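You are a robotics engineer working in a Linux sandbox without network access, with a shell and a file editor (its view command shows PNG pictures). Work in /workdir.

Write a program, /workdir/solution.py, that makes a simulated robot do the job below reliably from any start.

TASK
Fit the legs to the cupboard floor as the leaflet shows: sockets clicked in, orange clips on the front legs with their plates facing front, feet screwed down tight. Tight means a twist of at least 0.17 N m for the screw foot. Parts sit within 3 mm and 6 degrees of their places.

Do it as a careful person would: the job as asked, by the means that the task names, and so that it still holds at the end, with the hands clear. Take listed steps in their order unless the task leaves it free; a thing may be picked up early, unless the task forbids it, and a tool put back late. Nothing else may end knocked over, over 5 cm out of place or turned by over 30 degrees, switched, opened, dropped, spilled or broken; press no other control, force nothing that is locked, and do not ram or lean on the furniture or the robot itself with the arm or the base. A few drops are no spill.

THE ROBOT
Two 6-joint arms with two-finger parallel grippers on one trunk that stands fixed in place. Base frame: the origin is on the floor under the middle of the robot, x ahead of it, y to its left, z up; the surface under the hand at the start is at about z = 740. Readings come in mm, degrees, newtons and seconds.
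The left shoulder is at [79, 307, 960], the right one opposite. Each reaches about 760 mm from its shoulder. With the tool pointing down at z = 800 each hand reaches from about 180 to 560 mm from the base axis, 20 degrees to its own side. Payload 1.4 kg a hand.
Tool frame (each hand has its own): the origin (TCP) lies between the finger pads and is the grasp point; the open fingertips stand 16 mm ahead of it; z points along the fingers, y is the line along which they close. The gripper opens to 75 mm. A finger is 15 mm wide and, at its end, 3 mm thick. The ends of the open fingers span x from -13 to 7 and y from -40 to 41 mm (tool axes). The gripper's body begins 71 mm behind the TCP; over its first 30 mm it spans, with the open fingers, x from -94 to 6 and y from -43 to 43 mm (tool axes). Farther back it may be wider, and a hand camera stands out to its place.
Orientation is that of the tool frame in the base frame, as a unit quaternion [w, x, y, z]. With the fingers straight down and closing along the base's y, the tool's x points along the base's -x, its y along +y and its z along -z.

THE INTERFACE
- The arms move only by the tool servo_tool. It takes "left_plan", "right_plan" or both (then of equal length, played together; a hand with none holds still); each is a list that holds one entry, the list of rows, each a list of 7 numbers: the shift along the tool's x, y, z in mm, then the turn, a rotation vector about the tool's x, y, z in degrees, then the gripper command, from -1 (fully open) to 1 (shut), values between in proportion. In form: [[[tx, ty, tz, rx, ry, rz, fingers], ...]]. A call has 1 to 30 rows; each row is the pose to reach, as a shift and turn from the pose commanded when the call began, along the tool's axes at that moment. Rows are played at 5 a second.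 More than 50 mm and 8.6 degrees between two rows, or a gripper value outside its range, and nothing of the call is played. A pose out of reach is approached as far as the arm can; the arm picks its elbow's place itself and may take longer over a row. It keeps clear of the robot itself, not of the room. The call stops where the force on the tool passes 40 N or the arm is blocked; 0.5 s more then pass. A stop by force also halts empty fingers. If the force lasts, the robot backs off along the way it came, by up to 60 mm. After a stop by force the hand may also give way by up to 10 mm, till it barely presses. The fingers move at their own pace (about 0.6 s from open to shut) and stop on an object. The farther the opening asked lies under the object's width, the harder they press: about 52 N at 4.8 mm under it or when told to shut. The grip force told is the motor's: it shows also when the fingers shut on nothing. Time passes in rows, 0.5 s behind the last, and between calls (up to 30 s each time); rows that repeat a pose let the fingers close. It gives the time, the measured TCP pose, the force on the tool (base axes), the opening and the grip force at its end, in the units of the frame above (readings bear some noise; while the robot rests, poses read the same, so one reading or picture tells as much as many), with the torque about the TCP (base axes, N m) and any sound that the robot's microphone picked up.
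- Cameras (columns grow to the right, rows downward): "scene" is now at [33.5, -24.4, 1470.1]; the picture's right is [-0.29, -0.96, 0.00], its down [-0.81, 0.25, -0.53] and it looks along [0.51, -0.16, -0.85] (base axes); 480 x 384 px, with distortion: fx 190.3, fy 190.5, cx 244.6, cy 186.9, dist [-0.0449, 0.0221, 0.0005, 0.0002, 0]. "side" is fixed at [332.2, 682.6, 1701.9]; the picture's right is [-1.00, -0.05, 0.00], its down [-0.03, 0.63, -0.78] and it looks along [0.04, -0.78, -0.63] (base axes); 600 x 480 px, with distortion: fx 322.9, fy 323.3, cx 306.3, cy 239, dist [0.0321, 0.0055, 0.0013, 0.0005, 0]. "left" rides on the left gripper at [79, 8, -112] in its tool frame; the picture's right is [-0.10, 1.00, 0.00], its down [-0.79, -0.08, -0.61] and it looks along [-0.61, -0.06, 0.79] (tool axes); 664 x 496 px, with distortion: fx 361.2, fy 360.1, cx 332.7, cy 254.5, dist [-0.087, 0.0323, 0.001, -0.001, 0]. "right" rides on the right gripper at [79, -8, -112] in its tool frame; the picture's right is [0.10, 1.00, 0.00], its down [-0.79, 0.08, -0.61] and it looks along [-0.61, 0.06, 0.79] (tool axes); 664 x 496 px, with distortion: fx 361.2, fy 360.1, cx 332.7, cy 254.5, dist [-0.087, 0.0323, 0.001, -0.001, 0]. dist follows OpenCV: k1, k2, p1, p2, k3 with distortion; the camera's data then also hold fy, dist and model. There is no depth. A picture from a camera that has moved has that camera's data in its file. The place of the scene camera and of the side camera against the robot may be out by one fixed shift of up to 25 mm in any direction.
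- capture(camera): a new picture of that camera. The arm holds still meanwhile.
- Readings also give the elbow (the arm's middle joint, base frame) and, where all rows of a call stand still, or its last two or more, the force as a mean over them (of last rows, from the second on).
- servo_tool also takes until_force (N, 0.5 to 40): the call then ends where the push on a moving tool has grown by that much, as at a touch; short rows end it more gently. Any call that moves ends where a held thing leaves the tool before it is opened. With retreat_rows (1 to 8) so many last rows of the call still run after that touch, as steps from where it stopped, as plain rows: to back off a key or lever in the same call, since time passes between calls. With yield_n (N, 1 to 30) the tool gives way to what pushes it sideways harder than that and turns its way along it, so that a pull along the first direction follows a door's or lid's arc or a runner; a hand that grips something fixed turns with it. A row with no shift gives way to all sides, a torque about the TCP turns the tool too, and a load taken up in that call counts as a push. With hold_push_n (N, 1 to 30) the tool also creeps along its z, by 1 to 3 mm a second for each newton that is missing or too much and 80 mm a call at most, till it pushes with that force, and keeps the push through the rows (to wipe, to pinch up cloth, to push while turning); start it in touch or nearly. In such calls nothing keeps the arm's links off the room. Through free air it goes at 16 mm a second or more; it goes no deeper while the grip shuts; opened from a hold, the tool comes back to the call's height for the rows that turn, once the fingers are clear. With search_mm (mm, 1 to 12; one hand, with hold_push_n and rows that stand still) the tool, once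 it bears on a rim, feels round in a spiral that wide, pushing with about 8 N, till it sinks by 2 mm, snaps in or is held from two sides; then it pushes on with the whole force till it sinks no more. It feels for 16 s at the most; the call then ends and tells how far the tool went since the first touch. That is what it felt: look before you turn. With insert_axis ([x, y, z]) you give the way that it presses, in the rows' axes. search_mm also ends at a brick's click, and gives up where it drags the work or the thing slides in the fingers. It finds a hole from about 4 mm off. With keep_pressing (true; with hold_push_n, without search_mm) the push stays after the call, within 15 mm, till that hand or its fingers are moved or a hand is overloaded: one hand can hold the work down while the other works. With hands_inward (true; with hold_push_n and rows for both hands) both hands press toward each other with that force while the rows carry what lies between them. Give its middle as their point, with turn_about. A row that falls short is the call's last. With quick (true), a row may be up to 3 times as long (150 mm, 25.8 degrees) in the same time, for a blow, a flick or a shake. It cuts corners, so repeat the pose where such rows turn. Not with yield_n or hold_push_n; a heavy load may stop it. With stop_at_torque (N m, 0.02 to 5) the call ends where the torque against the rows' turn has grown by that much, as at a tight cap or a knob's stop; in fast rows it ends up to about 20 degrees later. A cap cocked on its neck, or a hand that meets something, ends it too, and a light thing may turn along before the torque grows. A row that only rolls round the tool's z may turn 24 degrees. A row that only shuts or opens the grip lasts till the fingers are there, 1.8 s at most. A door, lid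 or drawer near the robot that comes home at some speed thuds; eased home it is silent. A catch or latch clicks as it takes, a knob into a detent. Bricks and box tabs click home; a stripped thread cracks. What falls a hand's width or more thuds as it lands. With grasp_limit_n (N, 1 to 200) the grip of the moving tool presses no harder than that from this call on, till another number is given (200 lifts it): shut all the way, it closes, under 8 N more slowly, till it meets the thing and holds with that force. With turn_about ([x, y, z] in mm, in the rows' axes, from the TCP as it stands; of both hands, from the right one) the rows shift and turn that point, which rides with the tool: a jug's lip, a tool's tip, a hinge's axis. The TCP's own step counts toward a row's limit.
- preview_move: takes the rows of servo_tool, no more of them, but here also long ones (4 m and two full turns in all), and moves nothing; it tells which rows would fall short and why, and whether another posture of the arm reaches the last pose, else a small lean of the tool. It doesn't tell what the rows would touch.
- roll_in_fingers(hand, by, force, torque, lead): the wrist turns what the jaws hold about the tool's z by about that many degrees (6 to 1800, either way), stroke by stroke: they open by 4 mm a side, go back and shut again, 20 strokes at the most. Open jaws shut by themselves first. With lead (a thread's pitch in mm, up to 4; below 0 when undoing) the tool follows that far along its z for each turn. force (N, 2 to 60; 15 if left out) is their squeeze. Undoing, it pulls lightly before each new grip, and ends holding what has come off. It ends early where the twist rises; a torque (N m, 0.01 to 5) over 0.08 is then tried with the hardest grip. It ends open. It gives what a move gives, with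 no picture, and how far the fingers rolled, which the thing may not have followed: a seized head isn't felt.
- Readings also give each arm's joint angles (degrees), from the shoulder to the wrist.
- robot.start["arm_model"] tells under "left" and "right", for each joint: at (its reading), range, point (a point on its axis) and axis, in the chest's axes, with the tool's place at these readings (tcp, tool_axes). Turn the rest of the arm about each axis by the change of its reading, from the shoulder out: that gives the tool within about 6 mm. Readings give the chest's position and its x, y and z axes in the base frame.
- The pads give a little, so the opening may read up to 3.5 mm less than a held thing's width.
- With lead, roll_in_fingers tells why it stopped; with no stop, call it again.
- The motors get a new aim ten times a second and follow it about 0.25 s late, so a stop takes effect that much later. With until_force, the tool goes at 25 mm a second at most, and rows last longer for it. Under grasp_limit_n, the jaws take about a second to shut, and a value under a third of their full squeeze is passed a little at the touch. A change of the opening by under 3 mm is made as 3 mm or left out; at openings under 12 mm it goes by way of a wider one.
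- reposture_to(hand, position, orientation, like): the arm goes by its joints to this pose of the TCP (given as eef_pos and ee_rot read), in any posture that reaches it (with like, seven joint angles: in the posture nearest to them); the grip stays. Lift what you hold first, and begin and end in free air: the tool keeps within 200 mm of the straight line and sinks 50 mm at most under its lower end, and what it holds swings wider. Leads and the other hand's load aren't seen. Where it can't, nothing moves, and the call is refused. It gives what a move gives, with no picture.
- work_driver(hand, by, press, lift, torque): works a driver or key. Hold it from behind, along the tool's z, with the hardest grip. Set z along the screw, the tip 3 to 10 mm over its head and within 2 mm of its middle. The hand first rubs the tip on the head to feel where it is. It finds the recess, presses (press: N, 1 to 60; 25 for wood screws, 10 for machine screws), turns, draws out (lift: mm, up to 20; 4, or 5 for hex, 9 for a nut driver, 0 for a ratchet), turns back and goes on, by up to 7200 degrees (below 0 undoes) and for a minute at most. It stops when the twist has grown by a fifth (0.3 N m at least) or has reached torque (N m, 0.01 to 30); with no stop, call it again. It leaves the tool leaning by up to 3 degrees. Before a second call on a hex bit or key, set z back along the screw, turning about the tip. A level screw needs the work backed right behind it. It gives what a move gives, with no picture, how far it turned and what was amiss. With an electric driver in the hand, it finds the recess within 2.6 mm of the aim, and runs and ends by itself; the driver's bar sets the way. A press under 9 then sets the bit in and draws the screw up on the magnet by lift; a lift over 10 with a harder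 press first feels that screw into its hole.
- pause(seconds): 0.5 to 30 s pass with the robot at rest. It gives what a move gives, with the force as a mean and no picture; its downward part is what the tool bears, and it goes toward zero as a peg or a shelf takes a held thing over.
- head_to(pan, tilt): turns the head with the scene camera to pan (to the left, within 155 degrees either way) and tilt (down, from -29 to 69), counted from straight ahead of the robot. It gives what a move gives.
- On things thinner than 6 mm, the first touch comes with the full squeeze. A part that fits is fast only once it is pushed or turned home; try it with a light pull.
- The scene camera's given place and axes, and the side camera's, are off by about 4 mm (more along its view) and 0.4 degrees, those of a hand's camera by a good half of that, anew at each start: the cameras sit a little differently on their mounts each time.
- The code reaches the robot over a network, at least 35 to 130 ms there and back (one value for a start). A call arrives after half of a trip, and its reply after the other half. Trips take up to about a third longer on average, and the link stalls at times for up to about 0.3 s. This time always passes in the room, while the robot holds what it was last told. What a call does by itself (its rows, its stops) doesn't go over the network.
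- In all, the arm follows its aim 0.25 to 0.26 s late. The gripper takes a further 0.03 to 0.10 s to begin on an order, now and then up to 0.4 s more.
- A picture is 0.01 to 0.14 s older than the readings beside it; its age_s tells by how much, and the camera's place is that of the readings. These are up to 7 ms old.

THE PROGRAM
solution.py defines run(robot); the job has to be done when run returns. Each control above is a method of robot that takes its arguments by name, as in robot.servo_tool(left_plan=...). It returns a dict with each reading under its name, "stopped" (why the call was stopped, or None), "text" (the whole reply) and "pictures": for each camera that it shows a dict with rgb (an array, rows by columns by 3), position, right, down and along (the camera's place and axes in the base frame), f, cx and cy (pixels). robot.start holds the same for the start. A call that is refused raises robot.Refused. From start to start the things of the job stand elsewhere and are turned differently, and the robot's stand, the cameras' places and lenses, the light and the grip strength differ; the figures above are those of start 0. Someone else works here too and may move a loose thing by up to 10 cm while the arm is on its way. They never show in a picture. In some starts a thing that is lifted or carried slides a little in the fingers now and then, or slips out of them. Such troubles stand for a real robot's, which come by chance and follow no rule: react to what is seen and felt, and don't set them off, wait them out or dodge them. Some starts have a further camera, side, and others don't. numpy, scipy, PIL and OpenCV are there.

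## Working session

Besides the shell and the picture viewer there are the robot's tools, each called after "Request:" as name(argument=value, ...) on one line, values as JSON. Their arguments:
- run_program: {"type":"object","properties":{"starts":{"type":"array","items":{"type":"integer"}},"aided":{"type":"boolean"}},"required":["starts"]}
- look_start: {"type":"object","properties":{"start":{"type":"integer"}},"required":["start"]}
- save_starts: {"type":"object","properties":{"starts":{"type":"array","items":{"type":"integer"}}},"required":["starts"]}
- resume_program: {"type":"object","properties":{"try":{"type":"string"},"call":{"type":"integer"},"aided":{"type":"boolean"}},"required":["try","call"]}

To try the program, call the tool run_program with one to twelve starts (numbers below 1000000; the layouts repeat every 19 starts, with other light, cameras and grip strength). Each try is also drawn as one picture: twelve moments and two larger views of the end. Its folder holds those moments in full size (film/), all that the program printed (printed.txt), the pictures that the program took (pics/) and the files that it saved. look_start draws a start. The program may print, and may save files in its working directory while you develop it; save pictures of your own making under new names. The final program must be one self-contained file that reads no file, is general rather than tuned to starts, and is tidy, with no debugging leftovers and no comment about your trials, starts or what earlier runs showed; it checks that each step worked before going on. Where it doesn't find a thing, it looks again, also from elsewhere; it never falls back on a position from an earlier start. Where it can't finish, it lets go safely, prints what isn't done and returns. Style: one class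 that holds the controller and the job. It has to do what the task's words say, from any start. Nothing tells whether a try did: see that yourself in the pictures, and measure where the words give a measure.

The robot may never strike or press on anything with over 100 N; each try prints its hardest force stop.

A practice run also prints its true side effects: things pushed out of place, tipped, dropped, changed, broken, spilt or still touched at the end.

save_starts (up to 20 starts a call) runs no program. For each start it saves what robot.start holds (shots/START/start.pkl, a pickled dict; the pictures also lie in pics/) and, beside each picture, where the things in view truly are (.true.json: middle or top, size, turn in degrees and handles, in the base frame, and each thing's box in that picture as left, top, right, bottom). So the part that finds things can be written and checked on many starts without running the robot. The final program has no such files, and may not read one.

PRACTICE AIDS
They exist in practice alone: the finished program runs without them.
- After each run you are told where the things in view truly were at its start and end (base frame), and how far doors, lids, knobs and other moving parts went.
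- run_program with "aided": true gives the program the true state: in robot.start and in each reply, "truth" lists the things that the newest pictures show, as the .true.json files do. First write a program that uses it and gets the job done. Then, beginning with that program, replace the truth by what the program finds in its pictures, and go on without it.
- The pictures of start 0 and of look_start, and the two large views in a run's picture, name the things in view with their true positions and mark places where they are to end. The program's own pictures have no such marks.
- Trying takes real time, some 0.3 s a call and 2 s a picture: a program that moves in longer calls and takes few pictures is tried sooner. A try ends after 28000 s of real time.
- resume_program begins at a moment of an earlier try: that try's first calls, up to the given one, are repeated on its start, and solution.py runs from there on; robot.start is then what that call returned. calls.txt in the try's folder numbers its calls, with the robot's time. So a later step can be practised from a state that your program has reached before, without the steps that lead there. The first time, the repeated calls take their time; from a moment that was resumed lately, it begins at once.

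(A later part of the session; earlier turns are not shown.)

View /workdir/tmp/a.png

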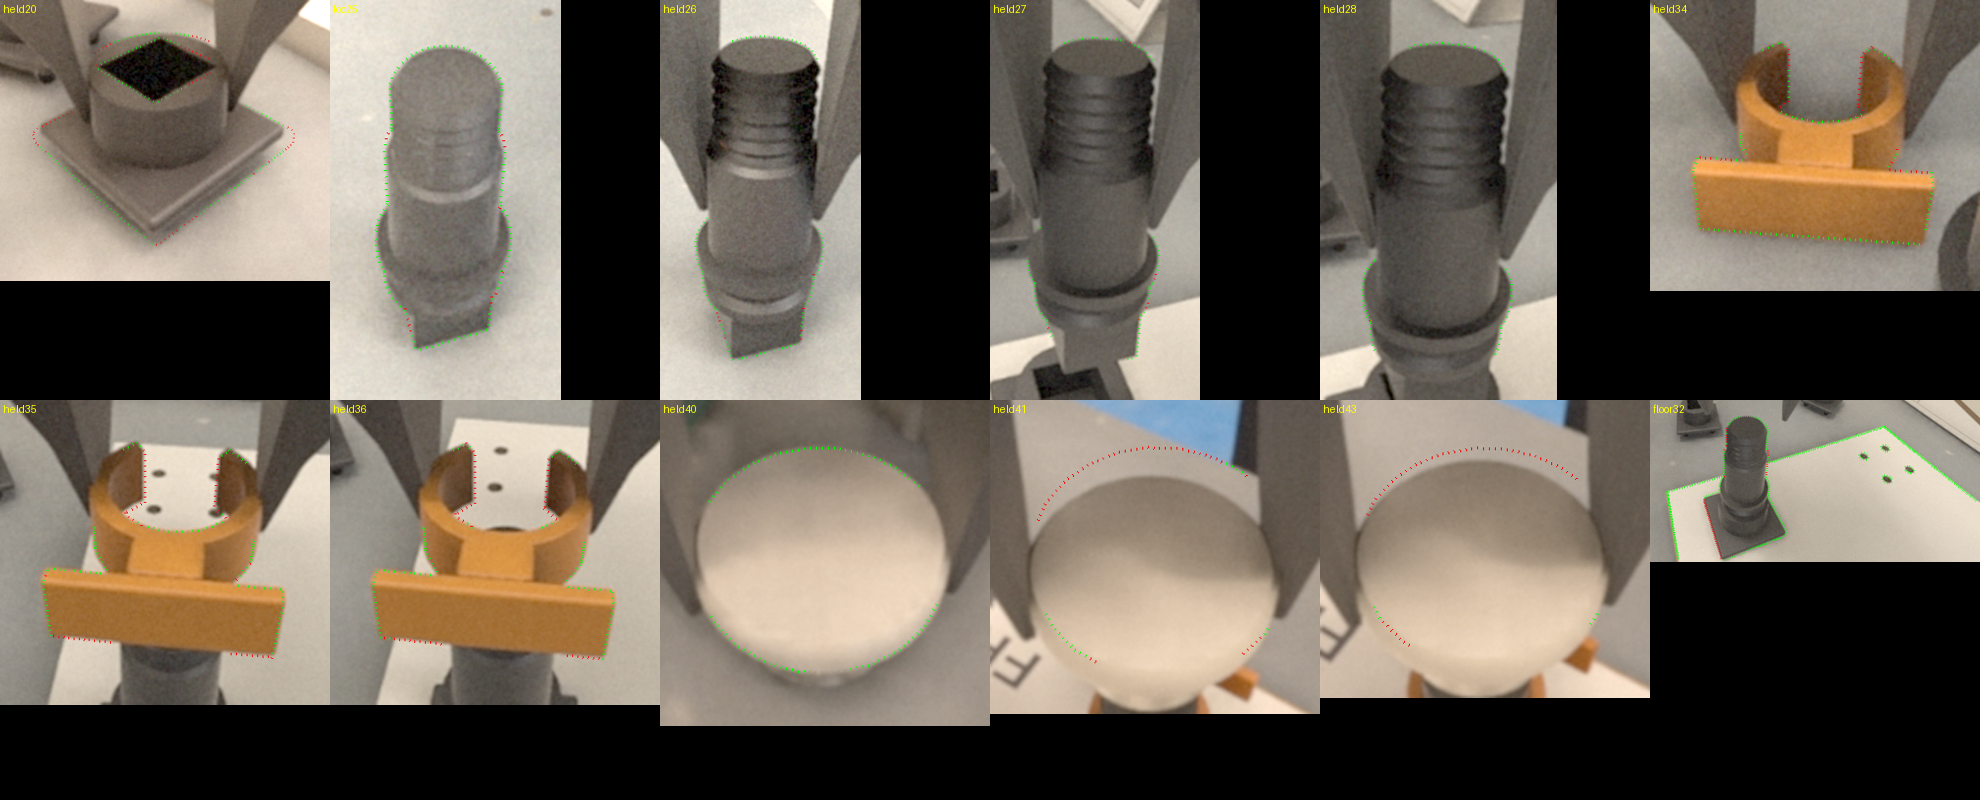

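```bash
cd /workdir; ls; wc -l src/*.py dev/*.py; cat src/a_geom.py src/b_parts.py
```

```text
__pycache__
dev
pics
runs
shots
solution.py
src
start0
tmp
  133 src/a_geom.py
  110 src/b_parts.py
  225 src/c_vision.py
  482 src/d_robot.py
  129 src/e_job.py
   31 dev/base.py
   40 dev/cal0.py
   42 dev/cal1.py
   14 dev/cal2.py
   49 dev/dims.py
   13 dev/dims2.py
   37 dev/dims3.py
   52 dev/harness.py
   45 dev/instr.py
   47 dev/kin.py
   14 dev/mont.py
   67 dev/off.py
   10 dev/shapes0.py
   29 dev/v0.py
    2 dev/x1.py
   31 dev/x2.py
   32 dev/x3.py
   13 dev/x4.py
   29 dev/x5.py
 1676 total
import itertools
from types import SimpleNamespace as Record

import cv2
import numpy as np
from scipy.ndimage import map_coordinates, maximum_filter
from scipy.spatial.transform import Rotation

# ---------------------------------------------------------------- poses and arms

SIDE = {"right": 1, "left": -1}
POINT_DOWN = np.diag([-1.0, 1.0, -1.0])
JOINT_LOW = np.array([-148.0, -88, 22, -88, 2, -118])
JOINT_HIGH = np.array([173.0, 118, 175, 88, 178, 118])
JOINT_ZERO = np.array([0.0, 0, 90, 90, 90, 0])
WRIST_TO_TCP = np.array([-44.0, 0, -166.3])


def turn(axis, degrees):
    """Rotation matrix about coordinate axis 0, 1 or 2."""
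    c, s = np.cos(np.radians(degrees)), np.sin(np.radians(degrees))
    i, j = (axis + 1) % 3, (axis + 2) % 3
    m = np.eye(3)
    m[i, i], m[i, j], m[j, i], m[j, j] = c, -s, s, c
    return m


def pose(rotation=np.eye(3), position=(0, 0, 0)):
    m = np.eye(4)
    m[:3, :3], m[:3, 3] = rotation, position
    return m


def shift(x=0.0, y=0.0, z=0.0):
    return pose(position=(x, y, z))


def upright(x, y, z, yaw=0.0):
    return pose(turn(2, yaw), (x, y, z))


def tool_pose(position, heading, pitch):
    """The tool pointing down, leant by pitch toward its heading; the camera trails behind."""
    return pose(turn(2, heading) @ turn(1, -pitch) @ POINT_DOWN, position)


def inverse(m):
    return pose(m[:3, :3].T, -m[:3, :3].T @ m[:3, 3])


def apply(m, points):
    return np.asarray(points) @ m[:3, :3].T + m[:3, 3]


def from_step(step):
    """Pose from a shift (mm) and a rotation vector (degrees)."""
    return pose(cv2.Rodrigues(np.radians(np.asarray(step[3:], float)))[0], step[:3])


def to_step(m):
    return np.r_[m[:3, 3], Rotation.from_matrix(m[:3, :3]).as_rotvec(degrees=True)]


def yaw_of(m):
    return np.degrees(np.arctan2(m[1, 0] - m[0, 1], m[0, 0] + m[1, 1]))


def tilt_of(m):
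    return np.degrees(np.arccos(np.clip(m[2, 2], -1, 1)))


def wrap(angle, period=360.0):
    return (angle + period / 2) % period - period / 2


def between(a, b, t):
    """The pose a fraction t of the way from a to b."""
    return a @ from_step(t * to_step(inverse(a) @ b))


def arm_frames(hand, joints):
    """Frames of the six joints, then of the tool."""
    s, a = SIDE[hand], joints - JOINT_ZERO
    links = [((60, -300 * s, 960), 2, s), ((20, 0, 0), 1, 1), ((0, 0, 264), 1, 1),
             ((245, 0, 60), 1, 1), ((0, 0, -74), 0, -s), ((0, 0, 0), 2, -s)]
    frames, m = [], np.eye(4)
    for (offset, axis, sign), angle in zip(links, a):
        m = m @ pose(turn(axis, sign * angle), offset)
        frames.append(m)
    return frames + [m @ pose(POINT_DOWN, WRIST_TO_TCP)]


def arm_joints(hand, tool):
    """Joint angles (..., 6) for tool poses (..., 4, 4); NaN where the arm is too short."""
    s = SIDE[hand]
    hand_axes = tool[..., :3, :3] @ POINT_DOWN
    wrist = tool[..., :3, 3] - hand_axes @ WRIST_TO_TCP - [60, -300 * s, 960]
    swing = np.arctan2(wrist[..., 1], wrist[..., 0])
    cos, sin = np.cos(swing)[..., None], np.sin(swing)[..., None]
    ahead = cos * hand_axes[..., 0, :] + sin * hand_axes[..., 1, :]
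    across = cos * hand_axes[..., 1, :] - sin * hand_axes[..., 0, :]
    lean = np.arctan2(ahead[..., 2], hand_axes[..., 2, 2])
    sway = -np.arcsin(np.clip(across[..., 2], -1, 1))
    roll = np.arctan2(across[..., 0], across[..., 1])
    x = np.hypot(wrist[..., 0], wrist[..., 1]) - 20 + 74 * np.sin(lean)
    y = wrist[..., 2] + 74 * np.cos(lean)
    forearm = np.hypot(245, 60)
    c = (x * x + y * y - 264 ** 2 - forearm ** 2) / (2 * 264 * forearm)
    bend = np.arccos(np.where(np.abs(c) <= 1, c, np.nan))
    shoulder = np.arctan2(x, y) - np.arctan2(forearm * np.sin(bend), 264 + forearm * c)
    elbow = bend - np.arctan2(245, 60)
    angles = [s * swing, shoulder, elbow, lean - shoulder - elbow, -s * sway, -s * roll]
    return np.degrees(np.stack(angles, -1)) + JOINT_ZERO


def joint_room(hand, tool):
    """Degrees left to the nearest joint limit; negative where the pose is out of reach."""
    joints = arm_joints(hand, tool)
    return np.nan_to_num(np.minimum(joints - JOINT_LOW, JOINT_HIGH - joints).min(-1), nan=-90)


def gravity_torques(hand, frames):
    """Torque (N m) of the links' weight about each joint."""
    s, at = SIDE[hand], [f[:3, 3] for f in frames]
    axes = [frames[0][:3, 2], frames[1][:3, 1], frames[2][:3, 1], frames[3][:3, 1],
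            -s * frames[4][:3, 0], -s * frames[5][:3, 2]]
    masses = [(1.5, (at[1] + at[2]) / 2), (1.0, (at[2] + at[3]) / 2), (0.45, (at[3] + at[4]) / 2),
              (0.4, at[4]), (0.7, apply(frames[5], [-8, 0, -70]))]
    torques = np.zeros(6)
    for j in range(1, 6):
        arm = sum(mass * (centre - at[j]) for mass, centre in masses[j - 1:])
        torques[j] = 0.00981 * (arm[0] * axes[j][1] - arm[1] * axes[j][0])
    return torques
# ---------------------------------------------------------------- shapes (mm)

TABLE = 740.0
FLOOR_TOP = TABLE + 18
FLOOR_HALF = (150.3, 130.3)
CORNERS = [(-105.0, -75.0), (105.0, -75.0), (-105.0, 85.0), (105.0, 85.0)]  # the front is at -y
PEGS = [(x, y, 0) for x in (-16, 16) for y in (-16, 16)]
LEAFLET_HALF, LEAFLET_LEAN = 210.0, 28.0
PAD = np.array([0.0, 0.0, 8.0])  # the tool point that a gripped part's axis passes through


def circle(radius, z, sides=24):
    a = np.arange(sides) * 2 * np.pi / sides
    r = radius * 2 / (1 + np.cos(np.pi / sides))
    return np.c_[r * np.cos(a), r * np.sin(a), np.full(sides, float(z))]


def rectangle(half_x, half_y, z):
    return np.array([[half_x, half_y, z], [-half_x, half_y, z], [-half_x, -half_y, z], [half_x, -half_y, z]], float)


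def turned(*profile):
    return np.concatenate([circle(radius, z) for radius, z in profile])


def box(xs, ys, zs):
    return np.array(list(itertools.product(xs, ys, zs)), float)


def make_shape(tone, solids, marks=(), ground=()):
    """Convex solids, lines on their tops and lines beneath them; a line run clockwise is dark inside."""
    return Record(tone=tone, solids=list(solids), marks=list(marks), ground=list(ground))


def socket_shape():
    plate = [rectangle(*half, z) for half in ((25.6, 24.6), (24.6, 25.6)) for z in (11, 13.9)]
    plate += [rectangle(24.6, 24.6, z) for z in (10, 14.9)]
    return make_shape("dark", [np.concatenate(plate), turned((18.65, 15), (18.65, 35))], [rectangle(11.27, 11.27, 35)[::-1]])


def leg_shape():
    return make_shape("dark", [box((-10.5, 10.5), (-10.5, 10.5), (0, 20)), turned((16, 20), (16, 24), (14, 26)),
                               turned((14, 24), (14, 70), (12.5, 72)), turned((17.5, 32), (17.5, 36)),
                               turned((12.1, 72), (12.1, 90), (10.7, 92))])


def clip_shape():
    angles = np.radians(np.linspace(126, 414, 13))
    ring = [np.array([[r * np.cos(a), r * np.sin(a), z] for r in (14.4, 18.8) for a in pair for z in (0, 16)])
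            for pair in zip(angles, angles[1:])]
    return make_shape("orange", ring + [box((-7.3, 7.3), (-27, -16), (0, 16)), box((-22, 22), (-30.8, -27), (0, 16))])


def foot_shape():
    return make_shape("white", [turned((23.6, 23.6), (25, 25), (25, 30.6), (23.6, 32))])


def finger_solids(opening):
    lower = [[6.4, 0, 14.8], [-5.7, 0, 14.8], [6.4, 2.3, 14.8], [-5.7, 2.3, 14.8], [-26.6, 3, -11.4]]
    middle = [[-26.6, 0, -11.4], [6.4, 7.2, -11.4], [6.4, 0, -11.4]]
    upper = [[-74.3, 0.8, -46.2], [6.4, 21.7, -46.2], [6.4, 1, -46.2]]
    return [(np.array(corners) + [0, opening / 2, 0]) * [1, side, 1]
            for side in (-1, 1) for corners in (lower + middle, middle + upper)]


def gripper_solids(opening):
    half = opening / 2 + 25
    return finger_solids(opening) + [box((-80, 6.4), (-half, half), (-70, -50)), box((-80, 6.4), (-50, 50), (-110, -70))]


def gripper_points(opening):
    """Points over the outside of the hand, its camera and the wrist."""
    points = []
    for share in np.linspace(0, 1, 7):
        z, back = 16 - 61 * share, -6 - 75 * share
        for x, side in itertools.product(np.linspace(back, 6.5, 2 + int(4 * share)), (-1, 1)):
            points += [[x, side * opening / 2, z], [x, side * (opening / 2 + 3 + 24 * share ** 1.5), z]]
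    half = opening / 2 + 35
    points = [points, box(np.linspace(-94, 6, 6), np.linspace(-half, half, 8), (-50,)),
              box((-94, -44, 6), (-half, half), (-68,)), box((-94, -44, 6), (-45, 45), (-95,)),
              box((10, 28, 46, 64), (-8, 8), (-114,)), box((70, 88, 100), (-22, 0, 22), (-130, -104))]
    points += [circle(r, z, 8) + [-44, 0, 0] for r, z in ((34, -120), (55, -150), (75, -180))]
    return np.concatenate(points)


def probes(*rings):
    """Pairs of points just inside and outside a part's outline; x is toward the camera."""
    pairs = [[(r * np.cos(a), r * np.sin(a), z) for r in (inner, outer)]
             for z, inner, outer, degrees in rings for a in np.radians(degrees)]
    return np.array(pairs)


# grip: height of the pads; seat: height over the floor's top when home; hover: gap for the last look;
# travel: how far it goes in from first touch; period: its symmetry in degrees (0 if round).
KINDS = {
    "socket": Record(shape=socket_shape(), count=4, height=35, radius=34, width=38, opening=62, grip=28, period=90,
                     seat=-10, travel=10, hover=25, extras=[box((-20, 20), (-20, 20), (0, 10))], tiers=[(33, 15), (19, 35)],
                     probes=probes((13, 20, 42, [-90, -60, -30, 0, 30, 60, 90]), (35, 8, 38, [140, 180, 220]),
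                                   (33, 13, 40, [-110, 110]))),
    "leg": Record(shape=leg_shape(), count=4, height=92, radius=18, width=28, opening=56, grip=56, period=90,
                  seat=5, travel=20, hover=32, extras=[], tiers=[(17.5, 36), (14, 92)],
                  probes=probes(*[(z, 6, 22, [-90, 90]) for z in (10, 30, 50, 70, 88)], (92, 3, 21, [160, 200]),
                                (0, 5, 25, [-20, 20]))),
    "clip": Record(shape=clip_shape(), count=2, height=16, radius=36, width=37, opening=60, grip=12.5, period=360,
                   seat=41, travel=56, hover=14, extras=[], tiers=[(36, 16)],
                   probes=probes((10, 16, 46, range(0, 360, 30)))),
    "foot": Record(shape=foot_shape(), count=4, height=32, radius=25, width=50, opening=75, grip=27, period=0,
                   seat=77, travel=20, hover=14, extras=[turned((17, 0), (17, 24))], tiers=[(25, 32)],
                   probes=probes((30, 18, 32, range(90, 271, 30)), (25, 18, 34, [-60, -30, 0, 30, 60]))),
}
```

```bash
cd /workdir; cat src/c_vision.py
```

```text
# ---------------------------------------------------------------- pictures


def make_view(picture):
    rgb = cv2.GaussianBlur(picture["rgb"].astype(np.float32), (0, 0), 0.8)
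    grey = rgb.mean(2)
    lit = rgb[grey > np.percentile(grey, 40)]
    rgb /= np.median(lit / (lit.mean(1, keepdims=True) + 1), 0)
    red, green, blue = rgb.transpose(2, 0, 1)
    return Record(grey=grey, orange=(red - blue) / np.median(lit), size=np.array(grey.shape[::-1]),
                  green=np.argwhere((green > 1.3 * red + 4) & (green > 1.03 * blue))[:, ::-1],
                  focal=np.array([picture["f"], picture["fy"]]), dist=picture["dist"],
                  centre=np.array([picture["cx"], picture["cy"]]), gripper=np.zeros(grey.shape, np.uint8))


def distort(view, flat):
    """Pixels of points on the plane one unit ahead of the camera."""
    flat = np.clip(flat, -2, 2)
    x, y = flat[..., 0], flat[..., 1]
    k1, k2, p1, p2, _ = view.dist
    r2 = x * x + y * y
    scale = 1 + r2 * (k1 + k2 * r2)
    bent = np.stack([x * scale + 2 * p1 * x * y + p2 * (r2 + 2 * x * x),
                     y * scale + 2 * p2 * x * y + p1 * (r2 + 2 * y * y)], -1)
    return bent * view.focal + view.centre


def flatten(points):
    return points[..., :2] / np.maximum(points[..., 2:], 1e-3)


def project(view, points):
    return distort(view, flatten(points))


def rays(view, pixels):
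    flat = (pixels - view.centre) / view.focal
    for _ in range(8):
        flat = flat + (pixels - distort(view, flat)) / view.focal
    return np.concatenate([flat, np.ones_like(flat[..., :1])], -1)


def sample(image, pixels):
    return map_coordinates(image, [pixels[..., 1], pixels[..., 0]], order=1, mode="nearest")


def usable(view, mask, pixels, border=3):
    """Which pixels lie in the picture and off the mask."""
    inside = np.all((pixels >= border) & (pixels < view.size - 1 - border), -1)
    at = np.clip(np.rint(pixels), 0, view.size - 1).astype(int)
    return inside & (mask[at[..., 1], at[..., 0]] == 0)


def hull_of(flat):
    return cv2.convexHull((flat * 1000).astype(np.float32), returnPoints=False)[:, 0]


def paint(view, mask, solids, to_camera, margin):
    """Marks convex solids in a mask, grown by margin pixels."""
    for corners in solids:
        points = apply(to_camera, corners)
        points = points[points[:, 2] > 10]
        if len(points) < 3:
            continue
        flat = flatten(points)
        ring = flat[hull_of(flat)]
        steps = np.linspace(0, 1, 4, endpoint=False)[:, None]
        ring = (ring[:, None] + steps * (np.roll(ring, -1, 0) - ring)[:, None]).reshape(-1, 2)
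        polygon = np.rint(distort(view, ring) * 8).astype(np.int32)
        cv2.fillPoly(mask, [polygon], 1, shift=3)
        if margin:
            cv2.polylines(mask, [polygon], True, 1, 2 * margin + 1, shift=3)
    return mask


def along_ring(ring, to_camera, view, spacing):
    """Points spread round a closed line, about spacing pixels apart, and their directions."""
    seen = apply(to_camera, ring)
    sides = np.roll(ring, -1, 0) - ring
    flat = np.clip(flatten(seen), -2, 2)
    lengths = np.linalg.norm(np.roll(flat, -1, 0) - flat, axis=1) * view.focal[0] + 1e-9
    ends = np.cumsum(lengths)
    marks = np.arange(spacing / 2, ends[-1], spacing)
    side = np.searchsorted(ends, marks)
    share = 1 - (ends[side] - marks) / lengths[side]
    directions = sides[side] / np.linalg.norm(sides[side], axis=1, keepdims=True)
    return ring[side] + share[:, None] * sides[side], directions


def outline(view, shape, to_camera, mask, spacing=3.0):
    """Visible edge points of a shape: model points, pixels, and normals toward the brighter side."""
    rings, hulls = [], []
    for corners in shape.solids:
        seen = apply(to_camera, corners)
        if seen[:, 2].min() > 20:
            order = hull_of(flatten(seen))
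            rings.append(corners[order])
            hulls.append(flatten(seen)[order])
    found = [along_ring(r, to_camera, view, spacing) for r in rings + shape.ground + shape.marks]
    if not found:
        return np.zeros((0, 3)), np.zeros((0, 2)), np.zeros((0, 2))
    owner = np.concatenate([np.full(len(f[0]), i) for i, f in enumerate(found)])
    points, directions = (np.concatenate(part) for part in zip(*found))
    pixels = project(view, apply(to_camera, points))
    keep = usable(view, mask, pixels)
    points, directions, pixels, owner = points[keep], directions[keep], pixels[keep], owner[keep]
    ahead = project(view, apply(to_camera, points + 0.1 * directions)) - pixels
    normals = np.c_[ahead[:, 1], -ahead[:, 0]] / (np.linalg.norm(ahead, axis=1, keepdims=True) + 1e-12)
    outside = flatten(apply(to_camera, points)) + normals / view.focal
    hidden = np.zeros(len(points), bool)
    for i, hull in enumerate(hulls):
        sides = np.roll(hull, -1, 0) - hull
        offsets = outside[:, None] - hull
        hidden |= np.all(sides[:, 0] * offsets[..., 1] - sides[:, 1] * offsets[..., 0] > 0, 1) & (owner != i)
    hidden &= owner < len(rings) + len(shape.ground)
    if shape.tone != "dark":
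        normals[owner < len(rings)] *= -1
    return points[~hidden], pixels[~hidden], normals[~hidden]


def contrast_of(view, tone, front, back):
    """How much brighter (for orange parts, more orange) the picture is at the front pixels than at the back."""
    if tone == "orange":
        return 0.6 * (sample(view.orange, front) - sample(view.orange, back))
    front, back = sample(view.grey, front), sample(view.grey, back)
    contrast = (front - back) / (np.maximum(front, back).max(-1, keepdims=True) + 8)
    return np.abs(contrast) if tone == "either" else contrast


def find_edges(view, tone, pixels, normals, reach):
    """Offset of the best edge along each normal, and its contrast."""
    offsets = np.arange(-reach, reach + 0.25, 0.5)
    spots = pixels[:, None] + offsets[:, None] * normals[:, None]
    steps = contrast_of(view, tone, spots + normals[:, None], spots - normals[:, None])
    peak = (steps[:, 1:-1] >= steps[:, :-2]) & (steps[:, 1:-1] > steps[:, 2:])
    merit = np.where(peak, steps[:, 1:-1] * (1 - 0.6 * (offsets[1:-1] / reach) ** 2), -1)
    best, rows = merit.argmax(1), np.arange(len(pixels))
    a, b, c = (steps[rows, best + i] for i in range(3))
    fine = 0.25 * (a - c) / np.minimum(a - 2 * b + c, -1e-9)
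    return offsets[best + 1] + np.clip(fine, -0.25, 0.25), np.where(merit[rows, best] > 0, b, 0)


def fit_shape(view, shape, place, covariance, mask, start=None, reaches=(7, 5, 3, 2.5, 2.5)):
    """Fits x so that the shape at the camera-frame pose place(x) lies on the picture's edges."""
    prior = np.linalg.inv(covariance)
    x = np.zeros(len(prior)) if start is None else np.array(start, float)
    unseen = Record(x=x, covariance=covariance, support=0.0, count=0, to_camera=place(x))
    for reach in reaches:
        points, pixels, normals = outline(view, shape, place(x), mask)
        if len(points) < 12:
            return unseen
        offsets, contrast = find_edges(view, shape.tone, pixels, normals, reach)
        slopes = np.stack([np.sum((project(view, apply(place(x + d), points)) - pixels) * normals, 1)
                           for d in 1e-3 * np.eye(len(x))], 1) / 1e-3
        trust = np.clip((contrast - 0.02) / 0.08, 0, 1)
        step = np.zeros(len(x))
        for scale in np.array([1, 0.5, 0.25, 0.2]) * reach:
            weights = trust / (1 + ((offsets - slopes @ step) / scale) ** 2) ** 2 / 0.7 ** 2
            information = prior + slopes.T @ (weights[:, None] * slopes)
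            step = np.linalg.solve(information, slopes.T @ (weights * offsets) - prior @ x)
        x = x + step
    misses = offsets - slopes @ step
    on_edge = (np.abs(misses) < 1.0) & (contrast > 0.03)
    return Record(x=x, covariance=np.linalg.inv(information), support=on_edge.mean(), count=len(points),
                  to_camera=place(x), pixels=pixels, normals=normals, misses=misses, on_edge=on_edge)


def slide_shape(view, shape, to_camera, mask, reach):
    """Slides a shape's outline over the picture; gives the best match and the pose that goes with it."""
    _, pixels, normals = outline(view, shape, to_camera, mask, 5.0)
    if len(pixels) < 8:
        return -1.0, to_camera
    span = np.arange(-reach, reach + 1, 2.0)
    shifts = np.stack(np.meshgrid(span, span), -1).reshape(-1, 1, 2)
    spots = (pixels + shifts)[:, :, None]
    steps = contrast_of(view, shape.tone, spots + 1.5 * normals[:, None], spots - 1.5 * normals[:, None])[..., 0]
    scores = np.clip(steps, -0.1, 0.15).mean(1) * (1 - 0.1 * np.sum(shifts[:, 0] ** 2, 1) / reach ** 2)
    best = scores.argmax()
    return scores[best], shift(*(shifts[best, 0] / view.focal * to_camera[2, 3])) @ to_camera


def probe_contrast(view, tone, inside, outside):
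    """Sum of the contrasts between pairs of world points (..., pairs, 3), and how many pairs are in sight."""
    pixels = [project(view, apply(view.from_world, points)) for points in (inside, outside)]
    seen = usable(view, view.gripper, pixels[0]) & usable(view, view.gripper, pixels[1])
    contrast = np.zeros(seen.shape)
    contrast[seen] = contrast_of(view, tone, *(p[seen][:, None] for p in pixels))[:, 0] * (-1 if tone == "dark" else 1)
    return np.clip(contrast, -0.2, 0.4).sum(-1), seen.sum(-1)


def part_candidates(views, kind, xs, ys, number):
    """Places on the table or the floor (rows of x, y, z) where the views agree best on such a part."""
    cells = np.stack(np.meshgrid(xs, ys, indexing="ij"), -1)
    total, count = np.zeros(cells.shape[:2]), np.zeros(cells.shape[:2])
    for view in views:
        spots = np.dstack([cells, view.ground_height(cells)])
        near = usable(view, view.gripper * 0, project(view, apply(view.from_world, spots)), -20)
        toward = view.camera[:3, 3] - spots[near]
        near_enough = np.linalg.norm(toward, axis=1) < 650
        toward = (toward[:, 0] + 1j * toward[:, 1]) / np.hypot(toward[:, 0], toward[:, 1])
        offsets = toward[:, None, None] * (kind.probes[..., 0] + 1j * kind.probes[..., 1])
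        points = np.stack([offsets.real, offsets.imag, kind.probes[..., 2] + 0 * offsets.real], -1)
        points += spots[near][:, None, None]
        contrast, seen = probe_contrast(view, kind.shape.tone, points[:, :, 0], points[:, :, 1])
        total[near] += contrast * near_enough
        count[near] += seen * near_enough
    score = total / (count + 0.7 * len(kind.probes))
    peaks = np.argwhere((score == maximum_filter(score, 7)) & (score > 0.04))
    return [spots[tuple(p)] for p in sorted(peaks, key=lambda p: -score[tuple(p)])[:number]]


def sheet_candidates(views, ring, frame, xs, ys, yaws, number):
    """Poses at which a white sheet's outline (a ring in the frame's xy plane) stands out best."""
    shares = (np.arange(7)[:, None] + 0.5) / 7
    sides = np.roll(ring, -1, 0) - ring
    edge = (ring[:, None] + shares * sides[:, None]).reshape(-1, 3)
    outward = np.repeat(np.cross(sides, [0, 0, 1]) / np.linalg.norm(sides, axis=1, keepdims=True), 7, 0)
    cells = np.stack(np.meshgrid(xs, ys, [0.0], indexing="ij"), -1)
    score = np.zeros((len(yaws), len(xs), len(ys)))
    for i, yaw in enumerate(yaws):
        inside, outside = (apply(upright(0, 0, 0, yaw) @ frame, edge + d * outward) + cells for d in (-11, 13))
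        total, count = np.sum([probe_contrast(v, "white", inside, outside) for v in views], 0)
        score[i] = total / (count + 0.5 * len(edge))
    peaks = np.argwhere((score == maximum_filter(score, 5)) & (score > 0.05))
    return [(xs[i], ys[j], yaws[k]) for k, i, j in sorted(peaks, key=lambda p: -score[tuple(p)])[:number]]
```

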